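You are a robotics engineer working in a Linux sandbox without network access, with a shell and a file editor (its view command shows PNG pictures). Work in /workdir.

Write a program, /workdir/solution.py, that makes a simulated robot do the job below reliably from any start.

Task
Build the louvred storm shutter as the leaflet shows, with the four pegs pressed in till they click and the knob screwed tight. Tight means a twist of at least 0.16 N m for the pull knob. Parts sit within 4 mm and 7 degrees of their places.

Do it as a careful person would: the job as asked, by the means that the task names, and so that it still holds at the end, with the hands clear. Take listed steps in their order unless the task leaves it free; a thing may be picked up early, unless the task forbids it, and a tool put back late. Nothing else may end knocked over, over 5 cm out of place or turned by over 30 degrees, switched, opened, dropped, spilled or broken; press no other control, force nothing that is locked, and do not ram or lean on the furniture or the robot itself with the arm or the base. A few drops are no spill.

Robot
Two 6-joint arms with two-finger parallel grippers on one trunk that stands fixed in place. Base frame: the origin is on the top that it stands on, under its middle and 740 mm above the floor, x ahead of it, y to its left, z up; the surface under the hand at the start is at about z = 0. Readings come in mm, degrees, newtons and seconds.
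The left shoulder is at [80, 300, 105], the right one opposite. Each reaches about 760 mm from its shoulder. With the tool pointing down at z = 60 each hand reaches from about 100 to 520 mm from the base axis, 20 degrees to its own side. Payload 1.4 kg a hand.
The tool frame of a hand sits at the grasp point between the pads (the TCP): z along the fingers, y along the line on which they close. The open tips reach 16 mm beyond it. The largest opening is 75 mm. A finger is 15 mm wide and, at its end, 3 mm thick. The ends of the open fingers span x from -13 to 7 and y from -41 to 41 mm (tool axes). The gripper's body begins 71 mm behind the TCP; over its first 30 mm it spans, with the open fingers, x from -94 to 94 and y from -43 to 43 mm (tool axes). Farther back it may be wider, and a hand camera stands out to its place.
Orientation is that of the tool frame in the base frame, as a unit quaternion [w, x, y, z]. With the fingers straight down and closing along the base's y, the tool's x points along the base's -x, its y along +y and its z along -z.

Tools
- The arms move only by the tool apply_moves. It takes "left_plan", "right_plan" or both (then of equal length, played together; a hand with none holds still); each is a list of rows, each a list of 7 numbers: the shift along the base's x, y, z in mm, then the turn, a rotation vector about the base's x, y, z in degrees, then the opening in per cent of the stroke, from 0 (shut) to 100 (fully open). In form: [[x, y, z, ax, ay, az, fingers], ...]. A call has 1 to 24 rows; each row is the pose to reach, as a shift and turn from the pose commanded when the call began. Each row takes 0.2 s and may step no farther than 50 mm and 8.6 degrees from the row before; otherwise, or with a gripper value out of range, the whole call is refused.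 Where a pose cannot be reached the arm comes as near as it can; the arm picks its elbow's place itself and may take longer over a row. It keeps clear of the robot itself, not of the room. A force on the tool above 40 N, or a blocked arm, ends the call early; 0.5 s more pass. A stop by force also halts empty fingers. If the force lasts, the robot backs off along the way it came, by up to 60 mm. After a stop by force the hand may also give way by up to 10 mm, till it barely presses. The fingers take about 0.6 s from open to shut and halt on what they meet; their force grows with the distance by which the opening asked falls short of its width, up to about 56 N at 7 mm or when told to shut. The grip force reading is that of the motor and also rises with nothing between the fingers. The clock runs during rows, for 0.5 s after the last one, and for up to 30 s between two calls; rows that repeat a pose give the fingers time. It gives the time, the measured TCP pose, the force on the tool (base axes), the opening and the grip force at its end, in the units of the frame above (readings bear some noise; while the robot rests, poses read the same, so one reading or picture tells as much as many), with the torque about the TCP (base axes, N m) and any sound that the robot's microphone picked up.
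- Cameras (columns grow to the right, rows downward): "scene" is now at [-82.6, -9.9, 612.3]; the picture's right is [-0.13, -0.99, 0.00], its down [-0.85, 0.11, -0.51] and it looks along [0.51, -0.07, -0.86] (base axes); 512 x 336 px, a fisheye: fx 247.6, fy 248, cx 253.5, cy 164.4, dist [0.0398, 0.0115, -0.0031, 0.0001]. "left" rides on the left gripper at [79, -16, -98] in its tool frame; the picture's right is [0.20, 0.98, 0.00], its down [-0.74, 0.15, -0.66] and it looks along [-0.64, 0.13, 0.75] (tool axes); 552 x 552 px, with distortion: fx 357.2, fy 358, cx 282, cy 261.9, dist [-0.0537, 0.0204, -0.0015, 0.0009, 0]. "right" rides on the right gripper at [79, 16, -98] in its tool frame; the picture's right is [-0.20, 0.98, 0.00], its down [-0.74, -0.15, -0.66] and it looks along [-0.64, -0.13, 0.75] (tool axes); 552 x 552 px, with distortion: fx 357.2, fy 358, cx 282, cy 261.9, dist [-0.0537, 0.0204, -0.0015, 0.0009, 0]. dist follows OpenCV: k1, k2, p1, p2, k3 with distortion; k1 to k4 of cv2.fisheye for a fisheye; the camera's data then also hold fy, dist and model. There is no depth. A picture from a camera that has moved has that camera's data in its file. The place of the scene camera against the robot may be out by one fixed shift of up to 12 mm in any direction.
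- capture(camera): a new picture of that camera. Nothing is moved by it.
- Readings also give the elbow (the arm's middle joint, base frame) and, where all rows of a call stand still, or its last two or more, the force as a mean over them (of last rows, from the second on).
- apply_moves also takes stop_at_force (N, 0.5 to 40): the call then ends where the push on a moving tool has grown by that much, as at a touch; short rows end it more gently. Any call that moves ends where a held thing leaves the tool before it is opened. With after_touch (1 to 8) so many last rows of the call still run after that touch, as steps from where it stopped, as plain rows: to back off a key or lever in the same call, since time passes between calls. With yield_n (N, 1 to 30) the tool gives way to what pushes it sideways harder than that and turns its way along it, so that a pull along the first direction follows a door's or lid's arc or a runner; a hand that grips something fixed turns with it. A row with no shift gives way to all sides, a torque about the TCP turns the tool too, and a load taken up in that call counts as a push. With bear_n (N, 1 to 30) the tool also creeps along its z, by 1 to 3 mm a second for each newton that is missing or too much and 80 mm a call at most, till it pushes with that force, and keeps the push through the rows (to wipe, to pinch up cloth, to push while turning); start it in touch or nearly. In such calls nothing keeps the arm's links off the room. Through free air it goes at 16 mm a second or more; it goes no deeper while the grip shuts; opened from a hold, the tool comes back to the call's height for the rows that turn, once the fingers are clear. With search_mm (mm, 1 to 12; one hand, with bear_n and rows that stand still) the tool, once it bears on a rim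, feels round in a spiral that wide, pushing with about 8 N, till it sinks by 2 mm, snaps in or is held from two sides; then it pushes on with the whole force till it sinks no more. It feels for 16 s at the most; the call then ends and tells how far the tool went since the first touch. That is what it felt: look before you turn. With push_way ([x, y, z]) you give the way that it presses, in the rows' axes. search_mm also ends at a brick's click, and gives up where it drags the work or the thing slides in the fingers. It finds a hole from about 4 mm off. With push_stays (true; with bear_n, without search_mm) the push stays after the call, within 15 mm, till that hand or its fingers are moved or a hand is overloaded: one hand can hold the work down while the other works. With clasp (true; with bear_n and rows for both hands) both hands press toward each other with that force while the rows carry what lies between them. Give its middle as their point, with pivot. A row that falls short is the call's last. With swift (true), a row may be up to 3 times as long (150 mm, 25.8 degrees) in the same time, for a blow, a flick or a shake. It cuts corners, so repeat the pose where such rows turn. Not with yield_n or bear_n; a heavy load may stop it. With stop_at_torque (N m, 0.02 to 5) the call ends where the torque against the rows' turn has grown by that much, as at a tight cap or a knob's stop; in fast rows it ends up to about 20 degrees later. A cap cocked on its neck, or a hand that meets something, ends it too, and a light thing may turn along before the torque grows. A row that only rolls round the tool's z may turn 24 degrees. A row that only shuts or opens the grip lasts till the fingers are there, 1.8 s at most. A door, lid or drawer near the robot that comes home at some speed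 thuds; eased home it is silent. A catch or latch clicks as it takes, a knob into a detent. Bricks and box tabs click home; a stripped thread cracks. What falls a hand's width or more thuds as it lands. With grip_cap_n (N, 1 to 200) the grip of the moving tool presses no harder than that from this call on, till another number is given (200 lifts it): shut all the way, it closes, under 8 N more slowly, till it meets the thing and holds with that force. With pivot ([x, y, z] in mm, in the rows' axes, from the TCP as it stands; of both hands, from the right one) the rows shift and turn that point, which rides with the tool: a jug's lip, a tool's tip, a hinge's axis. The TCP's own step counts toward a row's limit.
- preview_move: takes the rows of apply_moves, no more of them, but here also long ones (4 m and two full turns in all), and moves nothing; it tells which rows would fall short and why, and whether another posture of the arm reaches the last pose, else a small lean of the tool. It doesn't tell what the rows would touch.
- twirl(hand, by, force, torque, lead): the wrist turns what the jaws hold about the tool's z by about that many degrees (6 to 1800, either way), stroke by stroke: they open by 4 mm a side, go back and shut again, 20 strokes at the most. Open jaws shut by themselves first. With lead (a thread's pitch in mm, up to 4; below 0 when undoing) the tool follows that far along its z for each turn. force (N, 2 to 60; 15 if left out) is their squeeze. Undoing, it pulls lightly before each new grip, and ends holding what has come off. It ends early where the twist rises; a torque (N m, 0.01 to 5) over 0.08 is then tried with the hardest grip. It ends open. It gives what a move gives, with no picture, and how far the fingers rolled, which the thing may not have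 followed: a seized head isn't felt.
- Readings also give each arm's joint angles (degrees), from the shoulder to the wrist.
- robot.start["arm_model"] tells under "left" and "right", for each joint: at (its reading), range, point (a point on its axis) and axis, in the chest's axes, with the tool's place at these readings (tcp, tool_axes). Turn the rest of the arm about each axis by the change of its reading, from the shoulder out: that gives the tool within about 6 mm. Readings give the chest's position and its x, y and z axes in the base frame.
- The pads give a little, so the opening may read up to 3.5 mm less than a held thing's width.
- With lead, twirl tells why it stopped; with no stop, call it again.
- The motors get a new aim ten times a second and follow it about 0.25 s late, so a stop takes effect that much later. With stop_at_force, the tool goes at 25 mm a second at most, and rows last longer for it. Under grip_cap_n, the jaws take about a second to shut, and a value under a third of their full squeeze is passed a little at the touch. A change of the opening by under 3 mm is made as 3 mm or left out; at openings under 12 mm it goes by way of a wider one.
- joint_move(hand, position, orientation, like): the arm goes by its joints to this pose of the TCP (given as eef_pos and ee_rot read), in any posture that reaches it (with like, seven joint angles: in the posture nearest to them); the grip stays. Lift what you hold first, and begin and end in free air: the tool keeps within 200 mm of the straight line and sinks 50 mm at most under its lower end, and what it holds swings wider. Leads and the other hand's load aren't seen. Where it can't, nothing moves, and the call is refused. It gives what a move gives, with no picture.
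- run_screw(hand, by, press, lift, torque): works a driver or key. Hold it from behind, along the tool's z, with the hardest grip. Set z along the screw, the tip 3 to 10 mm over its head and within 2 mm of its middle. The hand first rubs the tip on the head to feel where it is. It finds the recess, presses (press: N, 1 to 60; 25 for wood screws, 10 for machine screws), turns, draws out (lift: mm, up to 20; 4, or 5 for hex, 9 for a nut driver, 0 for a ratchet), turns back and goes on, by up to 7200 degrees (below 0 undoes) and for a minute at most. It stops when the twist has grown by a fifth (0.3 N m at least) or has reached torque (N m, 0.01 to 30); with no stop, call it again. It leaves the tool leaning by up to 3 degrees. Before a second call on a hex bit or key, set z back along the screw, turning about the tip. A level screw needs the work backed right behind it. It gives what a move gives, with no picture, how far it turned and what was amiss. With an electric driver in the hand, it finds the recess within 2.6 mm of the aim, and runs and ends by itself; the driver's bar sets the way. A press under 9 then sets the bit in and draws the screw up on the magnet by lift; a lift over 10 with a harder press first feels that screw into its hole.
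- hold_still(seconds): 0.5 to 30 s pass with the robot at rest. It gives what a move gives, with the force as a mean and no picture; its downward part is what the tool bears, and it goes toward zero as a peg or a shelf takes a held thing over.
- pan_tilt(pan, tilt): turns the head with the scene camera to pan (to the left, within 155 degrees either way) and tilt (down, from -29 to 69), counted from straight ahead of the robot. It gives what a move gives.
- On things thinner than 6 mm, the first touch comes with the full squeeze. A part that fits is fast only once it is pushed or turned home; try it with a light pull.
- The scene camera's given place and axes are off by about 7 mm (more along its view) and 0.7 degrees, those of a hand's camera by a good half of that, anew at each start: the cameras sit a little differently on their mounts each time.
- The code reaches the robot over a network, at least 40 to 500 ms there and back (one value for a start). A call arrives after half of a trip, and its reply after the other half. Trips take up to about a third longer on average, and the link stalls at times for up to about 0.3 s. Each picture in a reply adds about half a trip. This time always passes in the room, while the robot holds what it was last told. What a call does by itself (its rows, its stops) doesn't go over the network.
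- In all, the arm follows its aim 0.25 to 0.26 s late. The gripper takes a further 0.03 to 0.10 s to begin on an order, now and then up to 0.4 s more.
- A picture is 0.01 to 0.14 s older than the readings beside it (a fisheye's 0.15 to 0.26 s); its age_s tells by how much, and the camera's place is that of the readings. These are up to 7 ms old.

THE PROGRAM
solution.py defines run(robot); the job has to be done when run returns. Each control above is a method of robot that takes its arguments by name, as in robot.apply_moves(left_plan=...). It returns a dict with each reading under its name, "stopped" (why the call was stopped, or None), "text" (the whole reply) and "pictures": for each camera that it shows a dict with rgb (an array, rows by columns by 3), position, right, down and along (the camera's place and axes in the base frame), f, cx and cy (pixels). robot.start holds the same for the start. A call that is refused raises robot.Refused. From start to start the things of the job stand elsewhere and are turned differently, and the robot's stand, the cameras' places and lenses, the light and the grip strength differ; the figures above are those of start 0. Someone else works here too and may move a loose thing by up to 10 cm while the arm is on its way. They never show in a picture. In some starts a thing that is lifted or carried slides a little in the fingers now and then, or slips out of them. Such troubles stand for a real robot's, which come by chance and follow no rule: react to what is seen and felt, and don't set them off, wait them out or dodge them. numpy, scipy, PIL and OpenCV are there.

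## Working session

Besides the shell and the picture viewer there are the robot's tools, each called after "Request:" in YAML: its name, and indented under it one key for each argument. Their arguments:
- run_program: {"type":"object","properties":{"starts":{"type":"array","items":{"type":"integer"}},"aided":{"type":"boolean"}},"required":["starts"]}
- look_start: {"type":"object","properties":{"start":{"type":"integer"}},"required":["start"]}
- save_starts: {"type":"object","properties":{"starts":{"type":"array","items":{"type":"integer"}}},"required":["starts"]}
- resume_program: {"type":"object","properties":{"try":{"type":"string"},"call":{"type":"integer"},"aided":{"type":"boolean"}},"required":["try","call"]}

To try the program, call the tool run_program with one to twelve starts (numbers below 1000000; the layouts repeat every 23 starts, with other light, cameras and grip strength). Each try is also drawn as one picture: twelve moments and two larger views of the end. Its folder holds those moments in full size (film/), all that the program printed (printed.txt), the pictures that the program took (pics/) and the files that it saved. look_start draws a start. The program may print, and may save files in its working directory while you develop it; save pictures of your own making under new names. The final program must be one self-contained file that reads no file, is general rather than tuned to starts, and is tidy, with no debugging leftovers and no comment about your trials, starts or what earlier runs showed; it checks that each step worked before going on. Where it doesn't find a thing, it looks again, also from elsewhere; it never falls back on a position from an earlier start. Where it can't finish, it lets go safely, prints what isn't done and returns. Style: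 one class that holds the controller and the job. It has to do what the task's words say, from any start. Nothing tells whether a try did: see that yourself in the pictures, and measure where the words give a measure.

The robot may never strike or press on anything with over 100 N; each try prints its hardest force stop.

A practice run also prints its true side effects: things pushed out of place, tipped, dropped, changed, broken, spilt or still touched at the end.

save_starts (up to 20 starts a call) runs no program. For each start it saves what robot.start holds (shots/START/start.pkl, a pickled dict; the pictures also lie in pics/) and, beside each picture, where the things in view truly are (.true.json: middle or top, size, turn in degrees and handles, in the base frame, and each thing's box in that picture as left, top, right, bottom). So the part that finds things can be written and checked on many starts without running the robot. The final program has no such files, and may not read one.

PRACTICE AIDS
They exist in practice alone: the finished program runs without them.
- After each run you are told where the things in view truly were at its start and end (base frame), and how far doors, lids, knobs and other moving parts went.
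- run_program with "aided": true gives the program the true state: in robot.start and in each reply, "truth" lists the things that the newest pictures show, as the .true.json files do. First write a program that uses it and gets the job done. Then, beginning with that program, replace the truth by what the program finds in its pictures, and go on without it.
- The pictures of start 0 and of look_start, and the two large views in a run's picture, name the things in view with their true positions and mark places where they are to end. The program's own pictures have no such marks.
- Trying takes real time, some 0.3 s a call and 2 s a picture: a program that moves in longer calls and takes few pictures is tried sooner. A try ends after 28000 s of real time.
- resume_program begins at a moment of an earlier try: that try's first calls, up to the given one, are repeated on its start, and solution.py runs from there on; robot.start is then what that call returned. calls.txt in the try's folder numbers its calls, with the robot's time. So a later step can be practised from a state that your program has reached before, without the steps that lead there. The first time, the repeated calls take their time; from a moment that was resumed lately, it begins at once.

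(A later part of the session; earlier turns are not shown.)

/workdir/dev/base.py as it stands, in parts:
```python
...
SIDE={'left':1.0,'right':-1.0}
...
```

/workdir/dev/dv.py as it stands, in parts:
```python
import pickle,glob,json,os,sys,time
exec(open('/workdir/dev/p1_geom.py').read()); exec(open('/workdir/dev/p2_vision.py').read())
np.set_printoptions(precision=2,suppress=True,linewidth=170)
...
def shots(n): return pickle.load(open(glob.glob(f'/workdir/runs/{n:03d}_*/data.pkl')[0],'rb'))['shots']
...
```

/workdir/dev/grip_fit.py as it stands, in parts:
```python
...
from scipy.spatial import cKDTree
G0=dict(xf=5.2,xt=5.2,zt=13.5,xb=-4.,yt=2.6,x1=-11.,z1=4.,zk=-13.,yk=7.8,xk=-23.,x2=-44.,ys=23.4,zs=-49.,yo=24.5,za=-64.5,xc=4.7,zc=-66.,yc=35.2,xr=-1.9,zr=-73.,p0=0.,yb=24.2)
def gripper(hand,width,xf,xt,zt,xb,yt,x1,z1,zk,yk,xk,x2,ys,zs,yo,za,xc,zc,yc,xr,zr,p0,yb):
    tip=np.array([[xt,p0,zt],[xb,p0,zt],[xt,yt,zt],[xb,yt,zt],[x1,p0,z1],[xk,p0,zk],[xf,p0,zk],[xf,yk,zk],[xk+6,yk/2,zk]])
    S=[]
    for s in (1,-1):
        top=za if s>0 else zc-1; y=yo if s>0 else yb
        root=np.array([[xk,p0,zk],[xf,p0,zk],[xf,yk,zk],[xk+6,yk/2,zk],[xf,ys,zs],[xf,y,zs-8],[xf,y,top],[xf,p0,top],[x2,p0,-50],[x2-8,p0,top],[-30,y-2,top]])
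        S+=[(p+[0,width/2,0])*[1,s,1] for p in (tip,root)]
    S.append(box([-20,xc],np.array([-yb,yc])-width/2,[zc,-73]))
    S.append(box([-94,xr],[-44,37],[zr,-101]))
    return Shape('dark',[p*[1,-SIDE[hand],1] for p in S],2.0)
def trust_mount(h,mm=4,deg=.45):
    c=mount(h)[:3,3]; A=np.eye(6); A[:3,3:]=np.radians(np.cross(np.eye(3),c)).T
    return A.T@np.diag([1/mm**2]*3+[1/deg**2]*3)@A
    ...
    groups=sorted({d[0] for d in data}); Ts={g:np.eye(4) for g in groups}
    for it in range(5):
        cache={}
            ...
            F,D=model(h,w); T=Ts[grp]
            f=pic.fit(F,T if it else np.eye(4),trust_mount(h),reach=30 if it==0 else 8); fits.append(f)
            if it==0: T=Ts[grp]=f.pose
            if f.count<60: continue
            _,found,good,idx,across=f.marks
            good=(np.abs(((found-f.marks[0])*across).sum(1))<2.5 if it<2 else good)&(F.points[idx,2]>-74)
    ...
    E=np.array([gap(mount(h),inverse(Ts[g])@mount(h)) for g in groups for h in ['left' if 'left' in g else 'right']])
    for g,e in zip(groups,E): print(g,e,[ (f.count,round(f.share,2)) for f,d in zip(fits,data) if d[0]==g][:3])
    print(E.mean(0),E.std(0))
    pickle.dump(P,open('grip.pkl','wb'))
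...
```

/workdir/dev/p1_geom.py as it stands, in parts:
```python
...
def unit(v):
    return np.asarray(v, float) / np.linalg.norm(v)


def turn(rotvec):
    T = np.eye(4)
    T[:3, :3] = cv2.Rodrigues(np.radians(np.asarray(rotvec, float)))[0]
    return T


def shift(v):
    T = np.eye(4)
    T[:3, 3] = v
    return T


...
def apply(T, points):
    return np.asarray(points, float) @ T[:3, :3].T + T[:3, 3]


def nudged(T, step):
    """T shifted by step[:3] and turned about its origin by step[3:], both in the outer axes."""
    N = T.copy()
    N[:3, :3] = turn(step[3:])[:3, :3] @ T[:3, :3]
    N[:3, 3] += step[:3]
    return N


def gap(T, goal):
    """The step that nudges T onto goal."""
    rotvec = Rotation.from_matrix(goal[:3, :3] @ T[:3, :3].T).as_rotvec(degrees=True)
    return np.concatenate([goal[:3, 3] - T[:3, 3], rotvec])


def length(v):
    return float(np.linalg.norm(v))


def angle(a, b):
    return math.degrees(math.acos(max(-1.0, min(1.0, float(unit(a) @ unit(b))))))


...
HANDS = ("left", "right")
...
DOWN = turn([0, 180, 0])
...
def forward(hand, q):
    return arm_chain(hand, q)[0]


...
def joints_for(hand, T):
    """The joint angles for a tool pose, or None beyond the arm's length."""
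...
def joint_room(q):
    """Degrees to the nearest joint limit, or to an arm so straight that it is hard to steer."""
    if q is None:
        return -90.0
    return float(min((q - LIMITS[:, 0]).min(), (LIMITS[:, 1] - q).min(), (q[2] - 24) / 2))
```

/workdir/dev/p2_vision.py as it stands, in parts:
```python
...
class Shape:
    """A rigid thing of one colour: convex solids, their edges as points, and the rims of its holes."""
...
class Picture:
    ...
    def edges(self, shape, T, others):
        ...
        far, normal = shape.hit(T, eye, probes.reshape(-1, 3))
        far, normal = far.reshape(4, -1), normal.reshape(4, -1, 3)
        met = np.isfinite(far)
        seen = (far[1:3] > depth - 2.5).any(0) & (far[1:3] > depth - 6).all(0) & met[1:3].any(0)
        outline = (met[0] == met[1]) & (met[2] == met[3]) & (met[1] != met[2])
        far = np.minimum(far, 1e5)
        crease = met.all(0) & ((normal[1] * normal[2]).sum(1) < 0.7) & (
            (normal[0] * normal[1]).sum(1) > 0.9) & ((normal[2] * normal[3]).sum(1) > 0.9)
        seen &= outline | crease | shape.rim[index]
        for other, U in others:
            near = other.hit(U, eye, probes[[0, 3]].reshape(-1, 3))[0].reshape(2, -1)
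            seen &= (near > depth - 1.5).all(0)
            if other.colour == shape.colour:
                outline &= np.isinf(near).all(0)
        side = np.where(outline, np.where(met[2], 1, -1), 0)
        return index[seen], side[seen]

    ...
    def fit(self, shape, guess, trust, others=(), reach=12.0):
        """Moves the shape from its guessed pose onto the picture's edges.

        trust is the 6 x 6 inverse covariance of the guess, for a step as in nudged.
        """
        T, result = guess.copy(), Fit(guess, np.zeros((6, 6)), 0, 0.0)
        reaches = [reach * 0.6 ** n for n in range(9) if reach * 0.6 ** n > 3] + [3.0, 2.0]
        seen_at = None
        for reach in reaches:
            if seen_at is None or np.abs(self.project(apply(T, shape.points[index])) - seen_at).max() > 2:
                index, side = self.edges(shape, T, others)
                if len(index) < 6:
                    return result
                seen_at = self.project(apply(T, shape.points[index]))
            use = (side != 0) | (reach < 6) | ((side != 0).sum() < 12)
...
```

View /workdir/v/a.png

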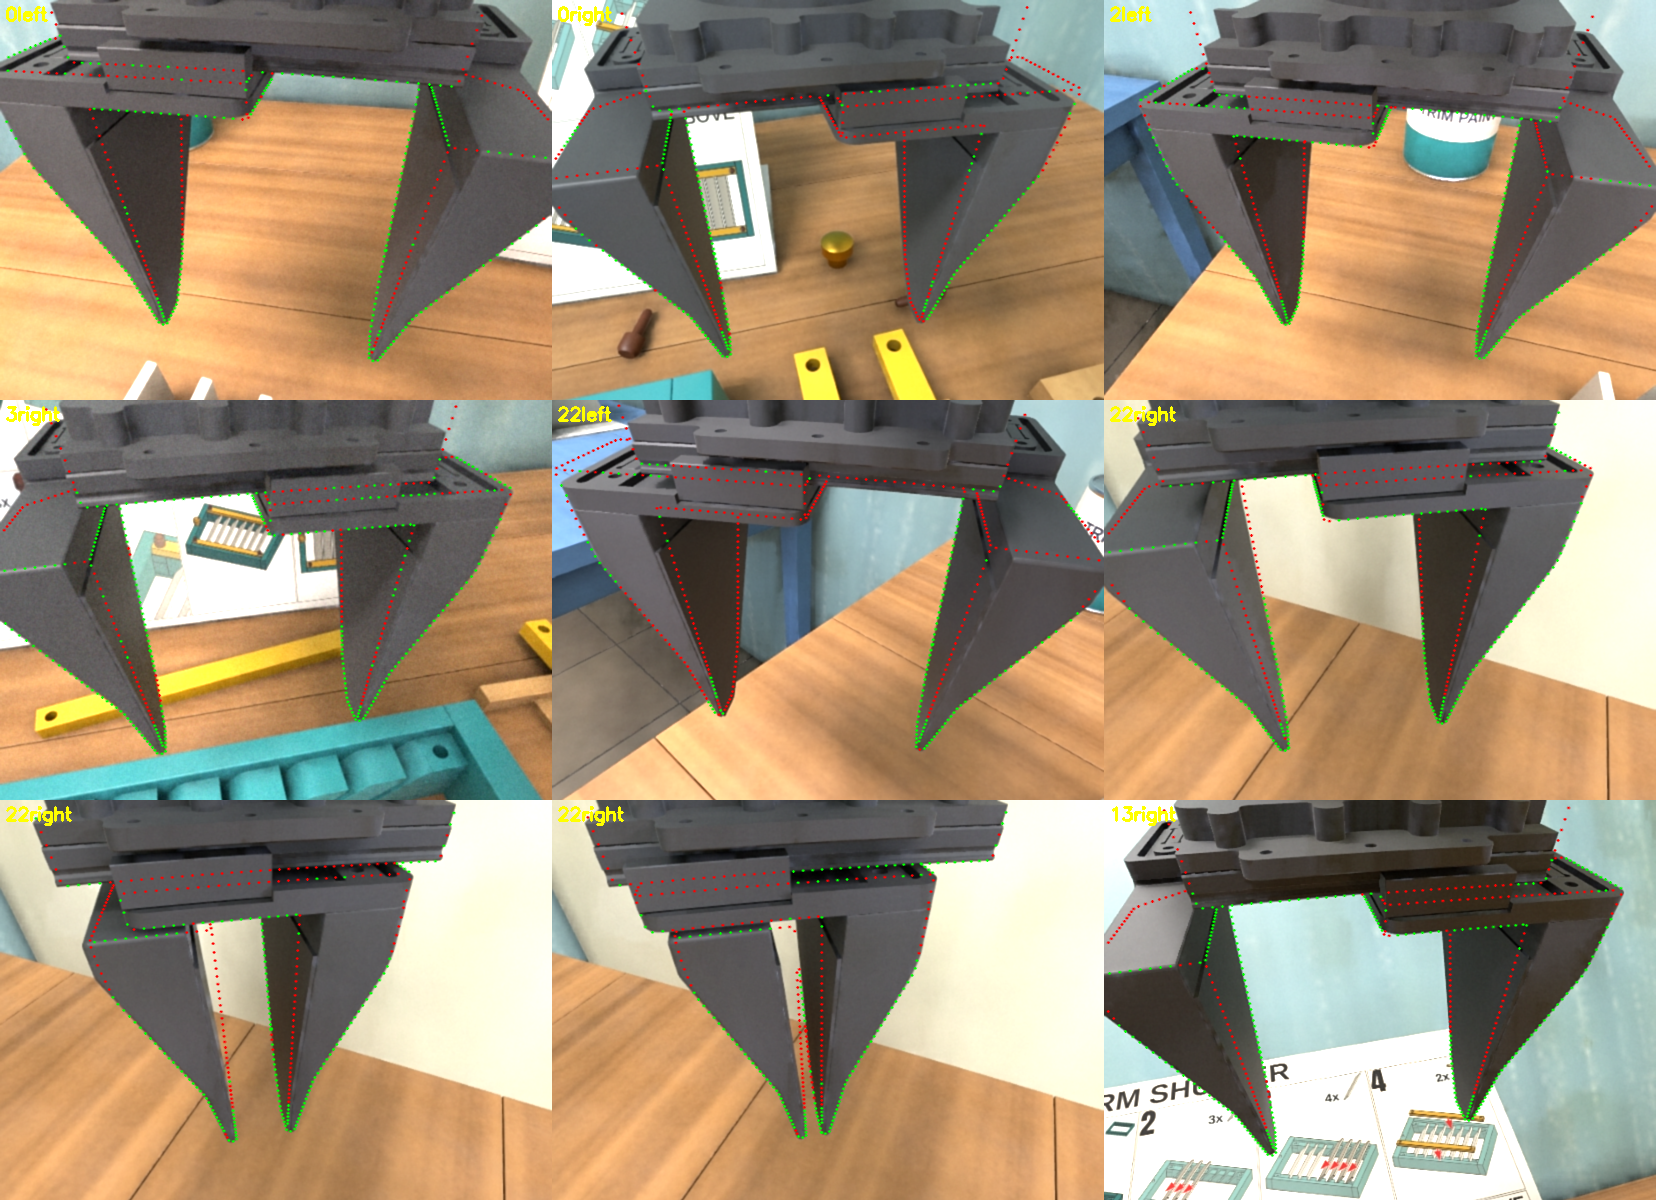

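```bash
cd /workdir/dev; python - <<'EOF'
s=open('p2_vision.py').read()
s=s.replace("seen &= outline | crease | shape.rim[index]","seen &= outline | (crease & (shape.colour != \"dark\")) | shape.rim[index]")
open('p2_vision.py','w').write(s)
s=open('grip_fit.py').read()
s=s.replace("p0=0.,yb=24.2)","p0=0.,yb=24.2,tp=3.)").replace("zr,p0,yb):","zr,p0,yb,tp):")
s=s.replace("S+=[(p+[0,width/2,0])*[1,s,1] for p in (tip,root)]","S+=[(p+[0,width/2,0]+np.outer((p[:,1]==p0)*(zt-p[:,2])*tp/70,Y))*[1,s,1] for p in (tip,root)]")
s=s.replace("for g,e in zip(groups,E): print","for g,e in list(zip(groups,E))[:0]: print")
s=s.replace("print(E.mean(0),E.std(0))","print(E.mean(0),E.std(0)); print(sorted((round(f.share,2),d[0]) for f,d in zip(fits,data))[:12], np.median([f.share for f in fits]))")
s=s.replace("range(5)","range(7)").replace("it<2","it<4")
open('grip_fit.py','w').write(s)
EOF
python grip_fit.py
```

```text
0 13992 1.216 1.16
1 14106 1.805 0.967
2 14019 1.519 0.716
3 14030 1.408 0.579
4 7305 0.536 0.2
5 8349 1.011 0.142
6 8696 0.347 0.115
xf=6.26(0.49), xt=6.33(0.50), zt=12.02(0.15), xb=-4.48(0.53), yt=2.81(0.06), x1=-16.22(0.58), z1=0.90(0.40), zk=-14.89(0.16), yk=7.68(0.06), xk=-22.90(0.73), x2=-45.87(1.04), ys=23.09(0.09), zs=-51.70(0.17), yo=25.36(0.08), za=-65.30(0.09), xc=6.28(0.49), zc=-66.86(0.04), yc=35.34(0.04), xr=0.11(0.65), zr=-73.85(0.16), p0=-0.03(0.05), yb=23.25(0.07), tp=2.25(0.14)
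[ 0.08 -0.11 -2.5  -0.03 -0.05  0.01] [2.93 2.72 3.3  0.21 0.21 0.21]
[(0.11, '8left'), (0.15, '1left'), (0.18, '10right'), (0.4, '4left'), (0.4, '9right'), (0.42, '17right'), (0.45, '22left'), (0.49, '22left'), (0.49, '22left'), (0.54, '16left'), (0.54, '20left'), (0.56, '12right')] 0.6119180161943321
```

View /workdir/v/a.png

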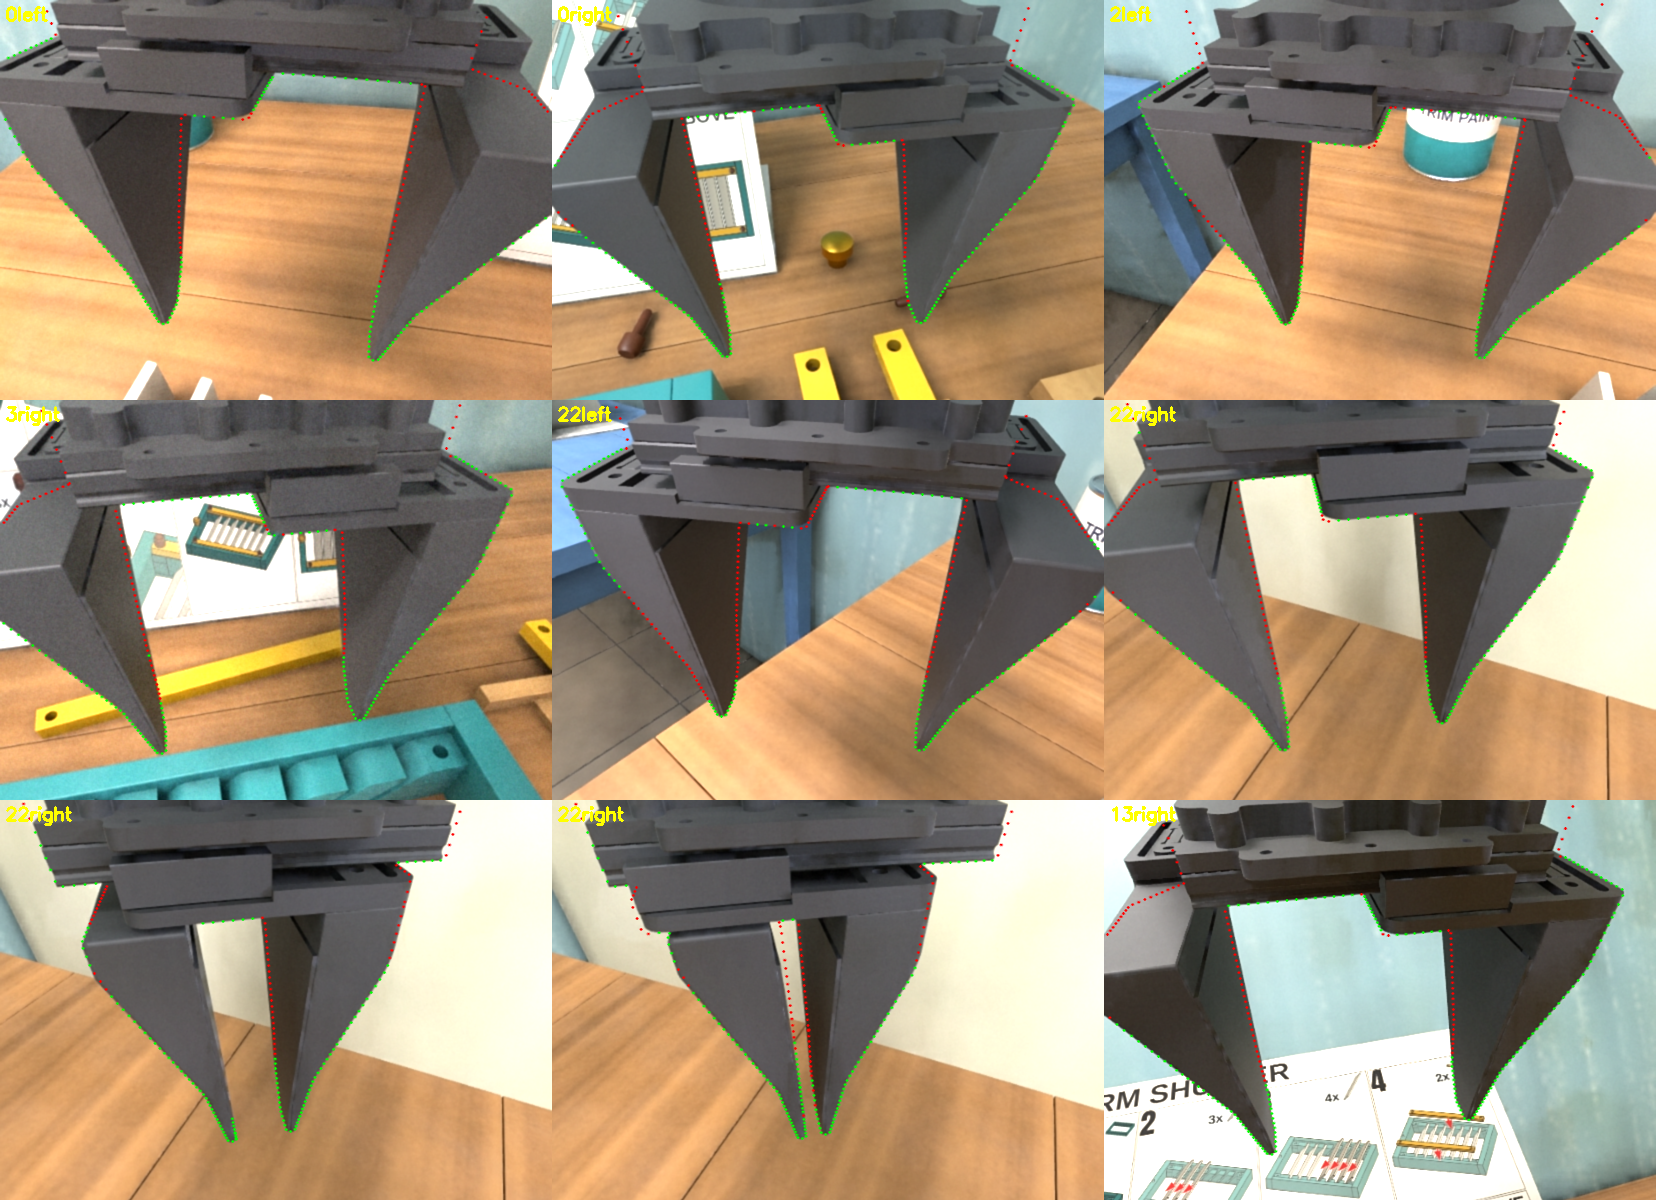

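```bash
cd /workdir/dev; python - <<'EOF'
s=open('grip_fit.py').read()
a=s.index('G0='); b=s.index('def trust_mount')
new='''G0=dict(xf=6.3,zt=12.,xb=-4.5,yt=2.8,x1=-16.2,z1=1.,y1=.5,zk=-14.9,yk=7.7,xk=-23.,yxk=1.5,yfk=1.5,x2=-45.,y2=3.5,yft=4.,ys=23.1,zs=-51.7,yo=25.3,za=-65.3,zc=-66.9,yc=35.3,xr=0.,zr=-73.8,yb=24.)
def gripper(hand,width,xf,zt,xb,yt,x1,z1,y1,zk,yk,xk,yxk,yfk,x2,y2,yft,ys,zs,yo,za,zc,yc,xr,zr,yb):
    kink=[[xk,yxk,zk],[xf,yfk,zk],[xf,yk,zk],[xk+6,yk/2+1,zk]]
    tip=np.array([[xf,0,zt],[xb,0,zt],[xf,yt,zt],[xb,yt,zt],[x1,y1,z1]]+kink)
    S=[]
    for s in (1,-1):
        top=za if s>0 else zc-1; y=yo if s>0 else yb
        root=np.array(kink+[[xf,ys,zs],[xf,y,zs-8],[xf,y,top],[xf,yft,top],[x2,y2,-50],[x2-8,y2+1,top],[-30,y-2,top]])
        S+=[(p+[0,width/2,0])*[1,s,1] for p in (tip,root)]
    S.append(box([-20,xf],np.array([-yb,yc])-width/2,[zc,-73]))
    S.append(box([-94,xr],[-44,37],[zr,-101]))
    return Shape('dark',[p*[1,-SIDE[hand],1] for p in S],2.0)
'''
s=s[:a]+new+s[b:]
s=s.replace("if it==0: T=Ts[grp]=f.pose","if it in (0,2,4): T=Ts[grp]=f.pose").replace("f=pic.fit(F,T if it else np.eye(4),trust_mount(h),reach=30 if it==0 else 8)","f=pic.fit(F,np.eye(4) if it in (0,2,4) else T,trust_mount(h),reach=45 if it in(0,2,4) else 8)").replace("range(7)","range(9)").replace("it<4","it<6").replace("<2.5","<3")
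s=s.replace("_,found,good,idx,across=f.marks","_,found,good,idx,across=f.marks; bad=f.share<.4")
s=s.replace("if f.count<60: continue","if f.count<60 or (it>1 and f.share<.4): continue")
open('grip_fit.py','w').write(s)
EOF
python grip_fit.py; python -c "
import cv2
im=cv2.imread('/workdir/v/a.png'); cv2.imwrite('/workdir/v/a.png',im[400:])"
```

```text
0 14086 1.1 0.42
1 14076 1.204 0.348
2 13585 1.014 0.252
3 13564 1.024 0.292
4 13547 1.003 0.218
5 13581 0.999 0.264
6 8201 0.301 0.139
7 8862 0.384 0.122
8 9259 0.286 0.11
xf=6.98(0.56), zt=12.08(0.06), xb=-3.99(0.58), yt=2.80(0.04), x1=-18.62(0.66), z1=-3.59(0.42), y1=0.16(0.06), zk=-14.95(0.15), yk=7.64(0.05), xk=-26.56(0.77), yxk=0.65(0.09), yfk=0.79(0.07), x2=-44.88(2.75), y2=2.98(0.37), yft=4.13(0.09), ys=22.78(0.08), zs=-51.10(0.17), yo=25.61(0.08), za=-65.31(0.08), zc=-66.88(0.03), yc=35.38(0.04), xr=1.02(0.66), zr=-73.93(0.13), yb=23.17(0.06)
[ 0.26  0.04 -1.84 -0.02 -0.02  0.  ] [2.84 2.63 3.32 0.21 0.19 0.2 ]
[(0.13, '8left'), (0.15, '10right'), (0.16, '1left'), (0.19, '5right'), (0.21, '14left'), (0.51, '22left'), (0.56, '22left'), (0.57, '22left'), (0.58, '22left'), (0.6, '16left'), (0.61, '12right'), (0.61, '19right')] 0.6724176396222206
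```

View /workdir/v/a.png

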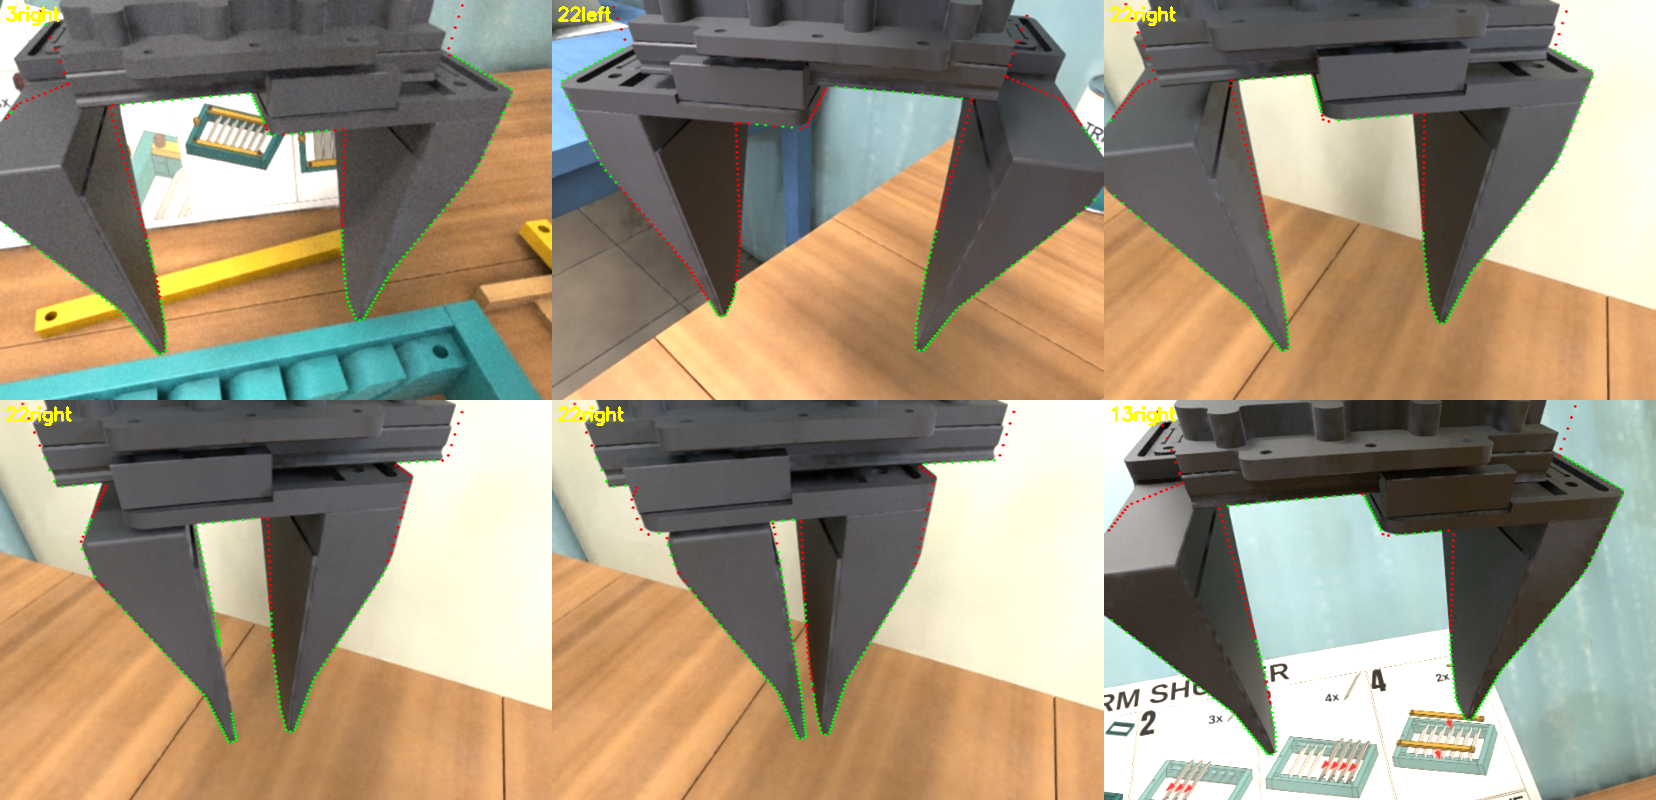

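```bash
cd /workdir/dev; python - <<'EOF'
s=open('grip_fit.py').read()
a=s.index('G0='); b=s.index('def gripper')
s=s[:a]+"G0=dict(xf=6.8,zt=14.,xb=-4.2,yt=2.8,x1=-18.8,z1=-1.7,y1=.2,zk=-13.1,yk=7.6,xk=-26.7,yxk=.7,yfk=.8,x2=-56.,y2=2.6,yft=4.1,ys=22.8,zs=-49.3,yo=25.6,za=-63.4,zc=-65,yc=35.4,xr=0.8,zr=-72,yb=23.2)\n"+s[b:]
s=s.replace("[x2,y2,-50],[x2-8,y2+1,top]","[x2,y2,-50],[x2-10,y2+1.5,top]")
s=s.replace("f=pic.fit(F,np.eye(4) if it in (0,2,4) else T,trust_mount(h),reach=45 if it in(0,2,4) else 8)",
 "f=max((pic.fit(F,shift(d),trust_mount(h),reach=30) for d in np.vstack([np.zeros(3),6*np.eye(3),-6*np.eye(3)])),key=lambda f:f.count) if it==0 else pic.fit(F,T,trust_mount(h),reach=8)")
s=s.replace("if it in (0,2,4): T=","if it==0: T=")
open('grip_fit.py','w').write(s)
EOF
python grip_fit.py; python -c "
import cv2
im=cv2.imread('/workdir/v/a.png'); cv2.imwrite('/workdir/v/a.png',im[400:800])"
```

```text
0 15018 0.927 0.246
1 14811 0.858 0.206
2 15030 0.769 0.183
3 14884 0.743 0.17
4 15099 0.733 0.167
5 15063 0.733 0.167
6 12192 0.28 0.128
7 12217 0.234 0.1
8 12208 0.229 0.098
xf=6.77(0.53), zt=13.78(0.13), xb=-4.15(0.55), yt=2.80(0.04), x1=-17.00(0.77), z1=-0.22(0.65), y1=0.04(0.06), zk=-12.95(0.17), yk=7.52(0.05), xk=-28.36(0.55), yxk=0.80(0.04), yfk=0.74(0.07), x2=-62.34(0.64), y2=3.16(0.07), yft=4.08(0.09), ys=22.88(0.07), zs=-49.83(0.19), yo=26.14(0.10), za=-63.43(0.15), zc=-65.19(0.12), yc=35.40(0.04), xr=0.01(0.59), zr=-71.96(0.15), yb=23.13(0.06)
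[ 0.5  -0.13 -1.18 -0.06 -0.   -0.  ] [3.28 2.89 4.1  0.22 0.21 0.22]
[(0.56, '22left'), (0.59, '22left'), (0.61, '22left'), (0.62, '22left'), (0.64, '8left'), (0.7, '1left'), (0.71, '19right'), (0.72, '22left'), (0.73, '14left'), (0.73, '21right'), (0.74, '12right'), (0.75, '13right')] 0.795167508105231
```

View /workdir/v/a.png

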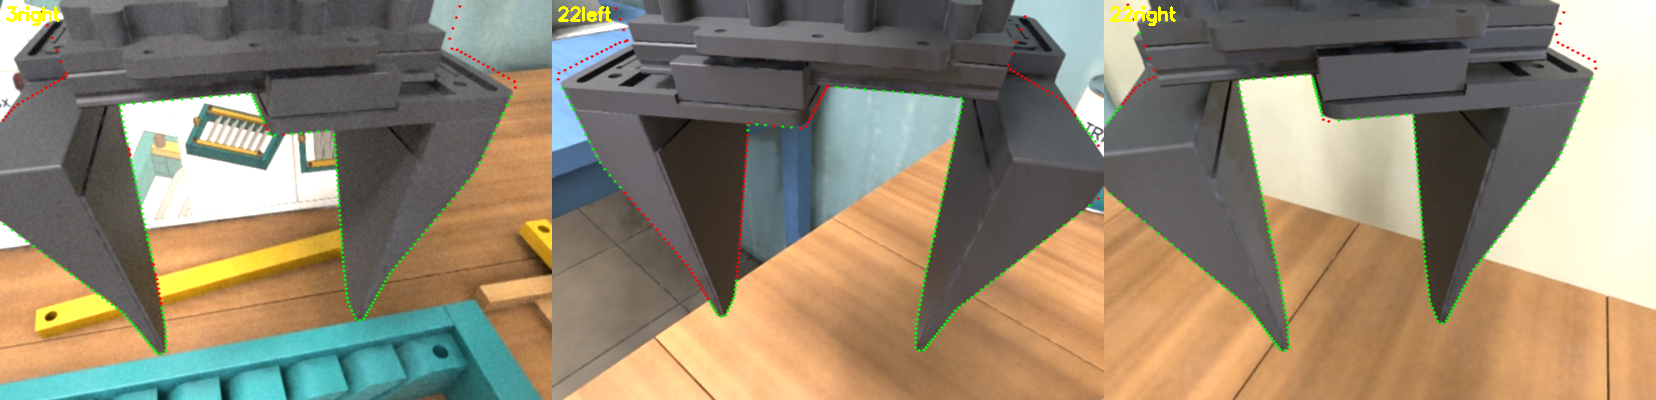

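```bash
cd /workdir/dev; cat > truth.py <<'EOF'
import json,glob
def truth(s):
    seen={}
    for f in sorted(glob.glob(f'/workdir/shots/{s%23}/pics/*.true.json')):
        for t in json.load(open(f))['things']: seen[(t['name'],tuple(t['centre']))]=t
    return list(seen.values())
if __name__=='__main__':
    rows=[]
    for s in range(23):
        T=truth(s); g=lambda n:[t for t in T if t['name']==n]
        f=lambda t:'(%d,%d)'%tuple(t['centre'][:2])
        fr=g('shutter frame')[0]
        rows.append((fr['centre'][1],f"{s:2d} F{f(fr)} H{' '.join(f(t)+str(int(t['yaw'])) for t in g('slat holder'))} S {' '.join(f(t)+'%d/%d'%(t['yaw'],t['tilt']) for t in g('cover strip'))} P {' '.join(f(t)+str(int(t['yaw'])) for t in g('shutter peg'))} K {' '.join(f(t) for t in g('pull knob'))}"))
    for r in sorted(rows): print(r[1])
EOF
python truth.py
```

```text
Traceback (most recent call last):
  File "/workdir/dev/truth.py", line 12, in <module>
    fr=g('shutter frame')[0]
       ~~~~~~~~~~~~~~~~~~^^^
IndexError: list index out of range
```

```bash
cd /workdir/dev; sed -i "s/fr=g('shutter frame')\[0\]/fr=(g('shutter frame') or [dict(centre=[0,999])])[0]/" truth.py; python truth.py
```

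```text
 1 F(313,-360) H S (320,-596)-1/0 (320,-650)-1/0 P (126,-512)44 (126,-740)-171 (673,-615)-38 (217,-848)-97 K (407,-836)
11 F(263,-310) H S (168,-630)176/5 (552,-689)-159/0 P (265,-767)89 (50,-449)-56 (74,-495)-159 (432,-788)-12 K (50,-763)
 2 F(313,-260) H(344,78)-89 S (225,-487)4/5 (372,-541)3/0 P (318,-773)139 (494,-449)87 (75,-593)-169 K (494,-327)
 3 F(313,-260) H(360,105)-84 S (520,-281)-82/0 (361,-545)-1/0 P (84,-520)175 (110,-451)-53 (58,-653)-26 K 
 5 F(313,-260) H(237,114)-113 S (339,-494)-173/0 (376,-564)11/0 P (383,-742)171 (42,-477)-128 (54,-586)-74 K 
 6 F(313,-260) H(442,101)-90 S (224,-760)-22/0 (134,-517)-171/3 P (143,-607)151 (91,-436)-93 (500,-369)-94 K (642,-637)
14 F(313,-260) H(276,65)-96 S (179,-477)178/0 (317,-570)3/0 P (71,-542)134 K (474,-361)
18 F(313,-260) H S (320,-477)179/3 (590,-597)84/0 P (184,-574)123 (331,-720)-140 (227,-736)34 (484,-425)58 K (51,-536)
15 F(263,-210) H(252,137)-110 S (143,-438)4/4 (288,-512)0/0 P (93,-503)-123 (523,-481)16 (191,-700)175 (439,-434)29 K 
 7 F(313,-160) H(340,187)-90 S (310,-417)-2/0 (308,-471)-2/0 P (136,-584)-94 (509,-240)-63 (549,-534)166 K (431,-534)
13 F(313,-160) H(239,200)-89 S (291,-418)-4/0 (310,-675)17/0 P (80,-427)153 (489,-188)-23 (506,-298)54 K (473,-363)
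17 F(313,-160) H(408,212)-54 S (294,-398)-5/0 (259,-468)177/0 P (112,-525)63 (444,-478)-174 (476,-556)-41 (467,-242)-28 K (312,-655)
22 F(313,-60) H(386,297)-65 S (298,-281)173/28 (338,-362)0/0 P (424,-569)-175 (555,-390)-141 K (614,-411)
20 F(313,40) H(245,378)-67 S (271,-211)-3/0 (269,-265)-3/0 P (274,-417)-62 (145,-93)-105 (103,-433)-162 K 
10 F(313,240) H S (124,20)85/0 (462,-118)-81/14 P (293,-225)139 (175,-244)-105 (200,-25)-167 (474,116)-156 K (655,-6)
 0 F(0,999) H(295,273)-96 S (295,-289)1/0 (296,-343)1/0 P (480,-382)97 (29,-166)-167 (143,-530)126 (502,-162)72 K (543,-330)
 4 F(0,999) H S (188,-491)-5/4 (338,-562)0/0 P (412,-743)-43 (558,-669)18 (470,-500)-168 (154,-558)150 K (555,-426)
 8 F(0,999) H(328,464)-88 S (210,-72)-5/90 (306,-161)3/0 P (508,-308)-34 (340,-269)-99 (186,-317)-145 (484,-115)77 K (545,-146)
 9 F(0,999) H(373,396)-76 S (301,-178)-180/0 (275,-274)-1/0 P (91,-124)42 (26,-140)-179 (365,-467)-78 (354,-382)-178 K (279,-428)
12 F(0,999) H(394,390)-79 S (338,-208)0/0 (338,-262)0/0 P (565,-306)-106 (545,-237)46 (519,-131)69 (48,-143)-112 K (350,-469)
16 F(0,999) H S (286,-169)-3/0 (283,-223)-3/0 P (261,-411)129 (495,-276)-51 (432,-320)-15 (468,-95)154 K (487,-390)
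19 F(0,999) H S (297,-502)173/0 (338,-562)0/0 P (81,-633)-47 (150,-575)-136 (484,-629)-73 (468,-424)-47 K (538,-596)
21 F(0,999) H(198,75)-129 S (433,-571)-179/0 (236,-772)-151/0 P (119,-571)-125 (446,-665)-137 K (538,-427)
```

```bash
cd /workdir/dev; cat > ctl0.py <<'EOF'

import pickle
np.set_printoptions(precision=2,suppress=True,linewidth=170)
def read_pose(r,h):
    q=r[h+'_ee_rot']; T=shift(r[h+'_eef_pos']); T[:3,:3]=Rotation.from_quat([*q[1:],q[0]]).as_matrix(); return T
class Ctl:
    def __init__(s,robot):
        s.r=robot; s.last=dict(robot.start); s.log=[]; s.shots=[]
        s.cmd={h:read_pose(robot.start,h) for h in HANDS}; s.grip={h:100.0 for h in HANDS}
    def q(s,h): return np.delete(s.last[h+'_joint angles'],2)
    def note(s,res,tag=''):
        s.last={**s.last,**res}
        s.log.append({k:v for k,v in res.items() if k not in('pictures','truth')}|{'cmd':dict(s.cmd),'tag':tag}); return res
    def rows(s,h,Ts,tag='',**kw):
        rows=[[*map(float,gap(s.cmd[h],T)),float(s.grip[h])] for T in Ts]
        res=s.r.apply_moves(**{h+'_plan':rows},**kw); s.cmd[h]=Ts[-1]; s.note(res,tag)
        if res['stopped']: print('STOPPED',res['stopped']); s.cmd[h]=read_pose(res,h)
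        return res
    def move(s,h,T,grip=None,step=35,astep=7.5,hold=1,**kw):
        if grip is not None: s.grip[h]=grip
        d=gap(s.cmd[h],T); n=max(1,math.ceil(length(d[:3])/step),math.ceil(length(d[3:])/astep))
        Ts=[nudged(s.cmd[h],d*i/n) for i in range(1,n+1)]+[T]*hold
        for k in range(0,len(Ts),20):
            res=s.rows(h,Ts[k:k+20],**kw)
            if res['stopped']: break
        return res
    def shot(s,cam,tag=''):
        res=s.r.capture(camera=cam); s.note(res,'shot'); pic=res['pictures'][cam]
        s.shots.append({'cam':cam,'tag':tag,'pic':pic,'read':{k:v for k,v in s.last.items() if k not in('pictures','arm_model')},'cmd':dict(s.cmd)})
        return pic
    def save(s): pickle.dump({'log':s.log,'shots':s.shots},open('data.pkl','wb'))
EOF
cat > x3.py <<'EOF'
def run(robot):
    c=Ctl(robot); rng=np.random.default_rng(1)
    fr=None
    for pan in (0,-25,25):
        robot.pan_tilt(pan=pan,tilt=58); c.shot('scene')
        for t in c.last['truth']:
            if t['name']=='shutter frame': fr=np.array(t['centre'][:2]+[0.0])
    print(fr)
    park={h:shift([300,SIDE[h]*520,200])@turn(Z*SIDE[h]*40)@turn(Y*-30)@DOWN for h in HANDS}
    for h in HANDS:
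        c.move(h,nudged(c.cmd[h],[0,0,40,0,0,0])); c.move(h,park[h])
    for h in HANDS:
        poses=[]
        for _ in range(40000):
            p=fr+[rng.uniform(-130,110),rng.uniform(-200,200),rng.uniform(100,170)]
            T=shift(p)@turn(np.r_[rng.uniform(-45,45,2),0])@turn(Z*rng.uniform(-110,110))@DOWN
            if angle(T[:3,2],-Z)>50 or joint_room(joints_for(h,T))<5 or apply(T,[[100,0,-100],[-94,0,-71]])[:,0].max()>470: continue
            e=apply(T,[79,0,-98]); r=T[:3,:3]@unit([-.4,0,1])
            if r[2]>-.5: continue
            g=e+r*(30-e[2])/r[2]-fr
            if abs(g[0])<110 and abs(g[1])<150: poses.append(T)
            if len(poses)==16: break
        print(h,len(poses))
        for T in poses:
            q0=joints_for(h,c.cmd[h]); q1=joints_for(h,T)
            via=nudged(c.cmd[h],gap(c.cmd[h],T)/2); via[2,3]=max(via[2,3],150)
            c.move(h,via,hold=0); c.move(h,T,hold=2); c.shot(h,'big')
            dq=rng.choice([-1,1],6)*np.array([1.2,2.2,2.2,2.5,2.5,2.5])
            c.move(h,forward(h,q1+dq),hold=2); c.shot(h,'a')
            c.move(h,forward(h,q1-dq),hold=2); c.shot(h,'b')
        c.move(h,nudged(c.cmd[h],[0,0,40,0,0,0])); c.move(h,park[h])
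    c.save()
EOF
cat p1_geom.py ctl0.py x3.py > ../solution.py
```

```text
(no output)
```

Request:
run_program:
  starts: [13,20]
  aided: true

```text
start 13: the program ran to its end; ended at 251 s after 238 calls; force stops 0; side effects: none; picture: runs/006_start13/film.png
truly, at the start (base frame, mm): louvre slat middle [237.0, 293.0, 29.0], turned -89.0 degrees; louvre slat middle [237.0, 262.0, 29.0], turned -89.0 degrees; louvre slat middle [238.0, 231.0, 29.0], turned -89.0 degrees; louvre slat middle [239.0, 200.0, 29.0], turned -89.0 degrees; louvre slat middle [239.0, 169.0, 29.0], turned -89.0 degrees; louvre slat middle [240.0, 138.0, 29.0], turned -89.0 degrees; louvre slat middle [240.0, 107.0, 29.0], turned -89.0 degrees; cover strip middle [291.0, -418.0, 20.0], turned -4.0 degrees; cover strip middle [310.0, -675.0, 6.0], turned 17.0 degrees; shutter peg middle [80.0, -427.0, 8.0], turned 153.0 degrees; shutter peg middle [489.0, -188.0, 8.0], turned -23.0 degrees; shutter peg middle [506.0, -298.0, 8.0], turned 54.0 degrees; pull knob middle [473.0, -363.0, 14.0], turned -109.0 degrees; shutter frame middle [313.0, -160.0, 30.0], turned -90.0 degrees; slat holder middle [239.0, 200.0, 11.0], turned -89.0 degrees; bead rest middle [289.0, -445.0, 7.0], turned -94.0 degrees
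truly, at the end (base frame, mm): louvre slat middle [237.0, 293.0, 29.0], turned -89.0 degrees; louvre slat middle [237.0, 262.0, 29.0], turned -89.0 degrees; louvre slat middle [238.0, 231.0, 29.0], turned -89.0 degrees; louvre slat middle [239.0, 200.0, 29.0], turned -89.0 degrees; louvre slat middle [239.0, 169.0, 29.0], turned -89.0 degrees; louvre slat middle [240.0, 138.0, 29.0], turned -89.0 degrees; louvre slat middle [240.0, 107.0, 29.0], turned -89.0 degrees; cover strip middle [291.0, -418.0, 20.0], turned -4.0 degrees; cover strip middle [310.0, -675.0, 6.0], turned 17.0 degrees; shutter peg middle [622.0, -477.0, 8.0], turned -133.0 degrees; shutter peg middle [80.0, -427.0, 8.0], turned 153.0 degrees; shutter peg middle [489.0, -188.0, 8.0], turned -23.0 degrees; shutter peg middle [506.0, -298.0, 8.0], turned 54.0 degrees; pull knob middle [473.0, -363.0, 14.0], turned -109.0 degrees; shutter frame middle [314.0, -160.0, 30.0], turned -90.0 degrees; bead rest middle [289.0, -445.0, 7.0], turned -94.0 degrees
[ 313. -160.    0.]
left 16
right 16

start 20: the program ran to its end; ended at 284 s after 239 calls; force stops 1, the hardest at 41 N; side effects: none; picture: runs/006_start20/film.png
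truly, at the start (base frame, mm): louvre slat middle [209.0, 464.0, 29.0], turned -67.0 degrees; louvre slat middle [221.0, 435.0, 29.0], turned -67.0 degrees; louvre slat middle [233.0, 407.0, 29.0], turned -67.0 degrees; louvre slat middle [245.0, 378.0, 29.0], turned -67.0 degrees; louvre slat middle [257.0, 349.0, 29.0], turned -67.0 degrees; louvre slat middle [269.0, 321.0, 29.0], turned -67.0 degrees; louvre slat middle [281.0, 292.0, 29.0], turned -67.0 degrees; cover strip middle [271.0, -211.0, 20.0], turned -3.0 degrees; cover strip middle [269.0, -265.0, 20.0], turned -3.0 degrees; shutter peg middle [274.0, -417.0, 8.0], turned -62.0 degrees; shutter peg middle [145.0, -93.0, 8.0], turned -105.0 degrees; shutter peg middle [103.0, -433.0, 8.0], turned -162.0 degrees; peg block middle [293.0, -345.0, 11.0], turned -90.0 degrees; bead rest middle [270.0, -238.0, 7.0], turned -93.0 degrees; slat holder middle [245.0, 378.0, 11.0], turned -67.0 degrees; shutter frame middle [313.0, 40.0, 30.0], turned -90.0 degrees
truly, at the end (base frame, mm): louvre slat middle [209.0, 464.0, 29.0], turned -67.0 degrees; louvre slat middle [221.0, 435.0, 29.0], turned -67.0 degrees; louvre slat middle [233.0, 407.0, 29.0], turned -67.0 degrees; louvre slat middle [245.0, 378.0, 29.0], turned -67.0 degrees; louvre slat middle [257.0, 349.0, 29.0], turned -67.0 degrees; louvre slat middle [269.0, 321.0, 29.0], turned -67.0 degrees; louvre slat middle [281.0, 292.0, 29.0], turned -67.0 degrees; cover strip middle [271.0, -211.0, 20.0], turned -3.0 degrees; cover strip middle [269.0, -265.0, 20.0], turned -3.0 degrees; shutter peg middle [610.0, -149.0, 8.0], turned -135.0 degrees; shutter peg middle [274.0, -417.0, 8.0], turned -62.0 degrees; shutter peg middle [145.0,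 -93.0, 8.0], turned -105.0 degrees; pull knob middle [292.0, -458.0, 14.0], turned 91.0 degrees; shutter frame middle [313.0, 41.0, 30.0], turned -90.0 degrees; slat holder middle [245.0, 378.0, 11.0], turned -67.0 degrees; bead rest middle [270.0, -238.0, 7.0], turned -93.0 degrees
[313.  40.   0.]
left 16
right 16
STOPPED stopped in row 3 (right hand): the force on the tool passed its limit at 41 N (the readings are from after the stop) (hand on the other arm); the commanded pose is now the measured one
```

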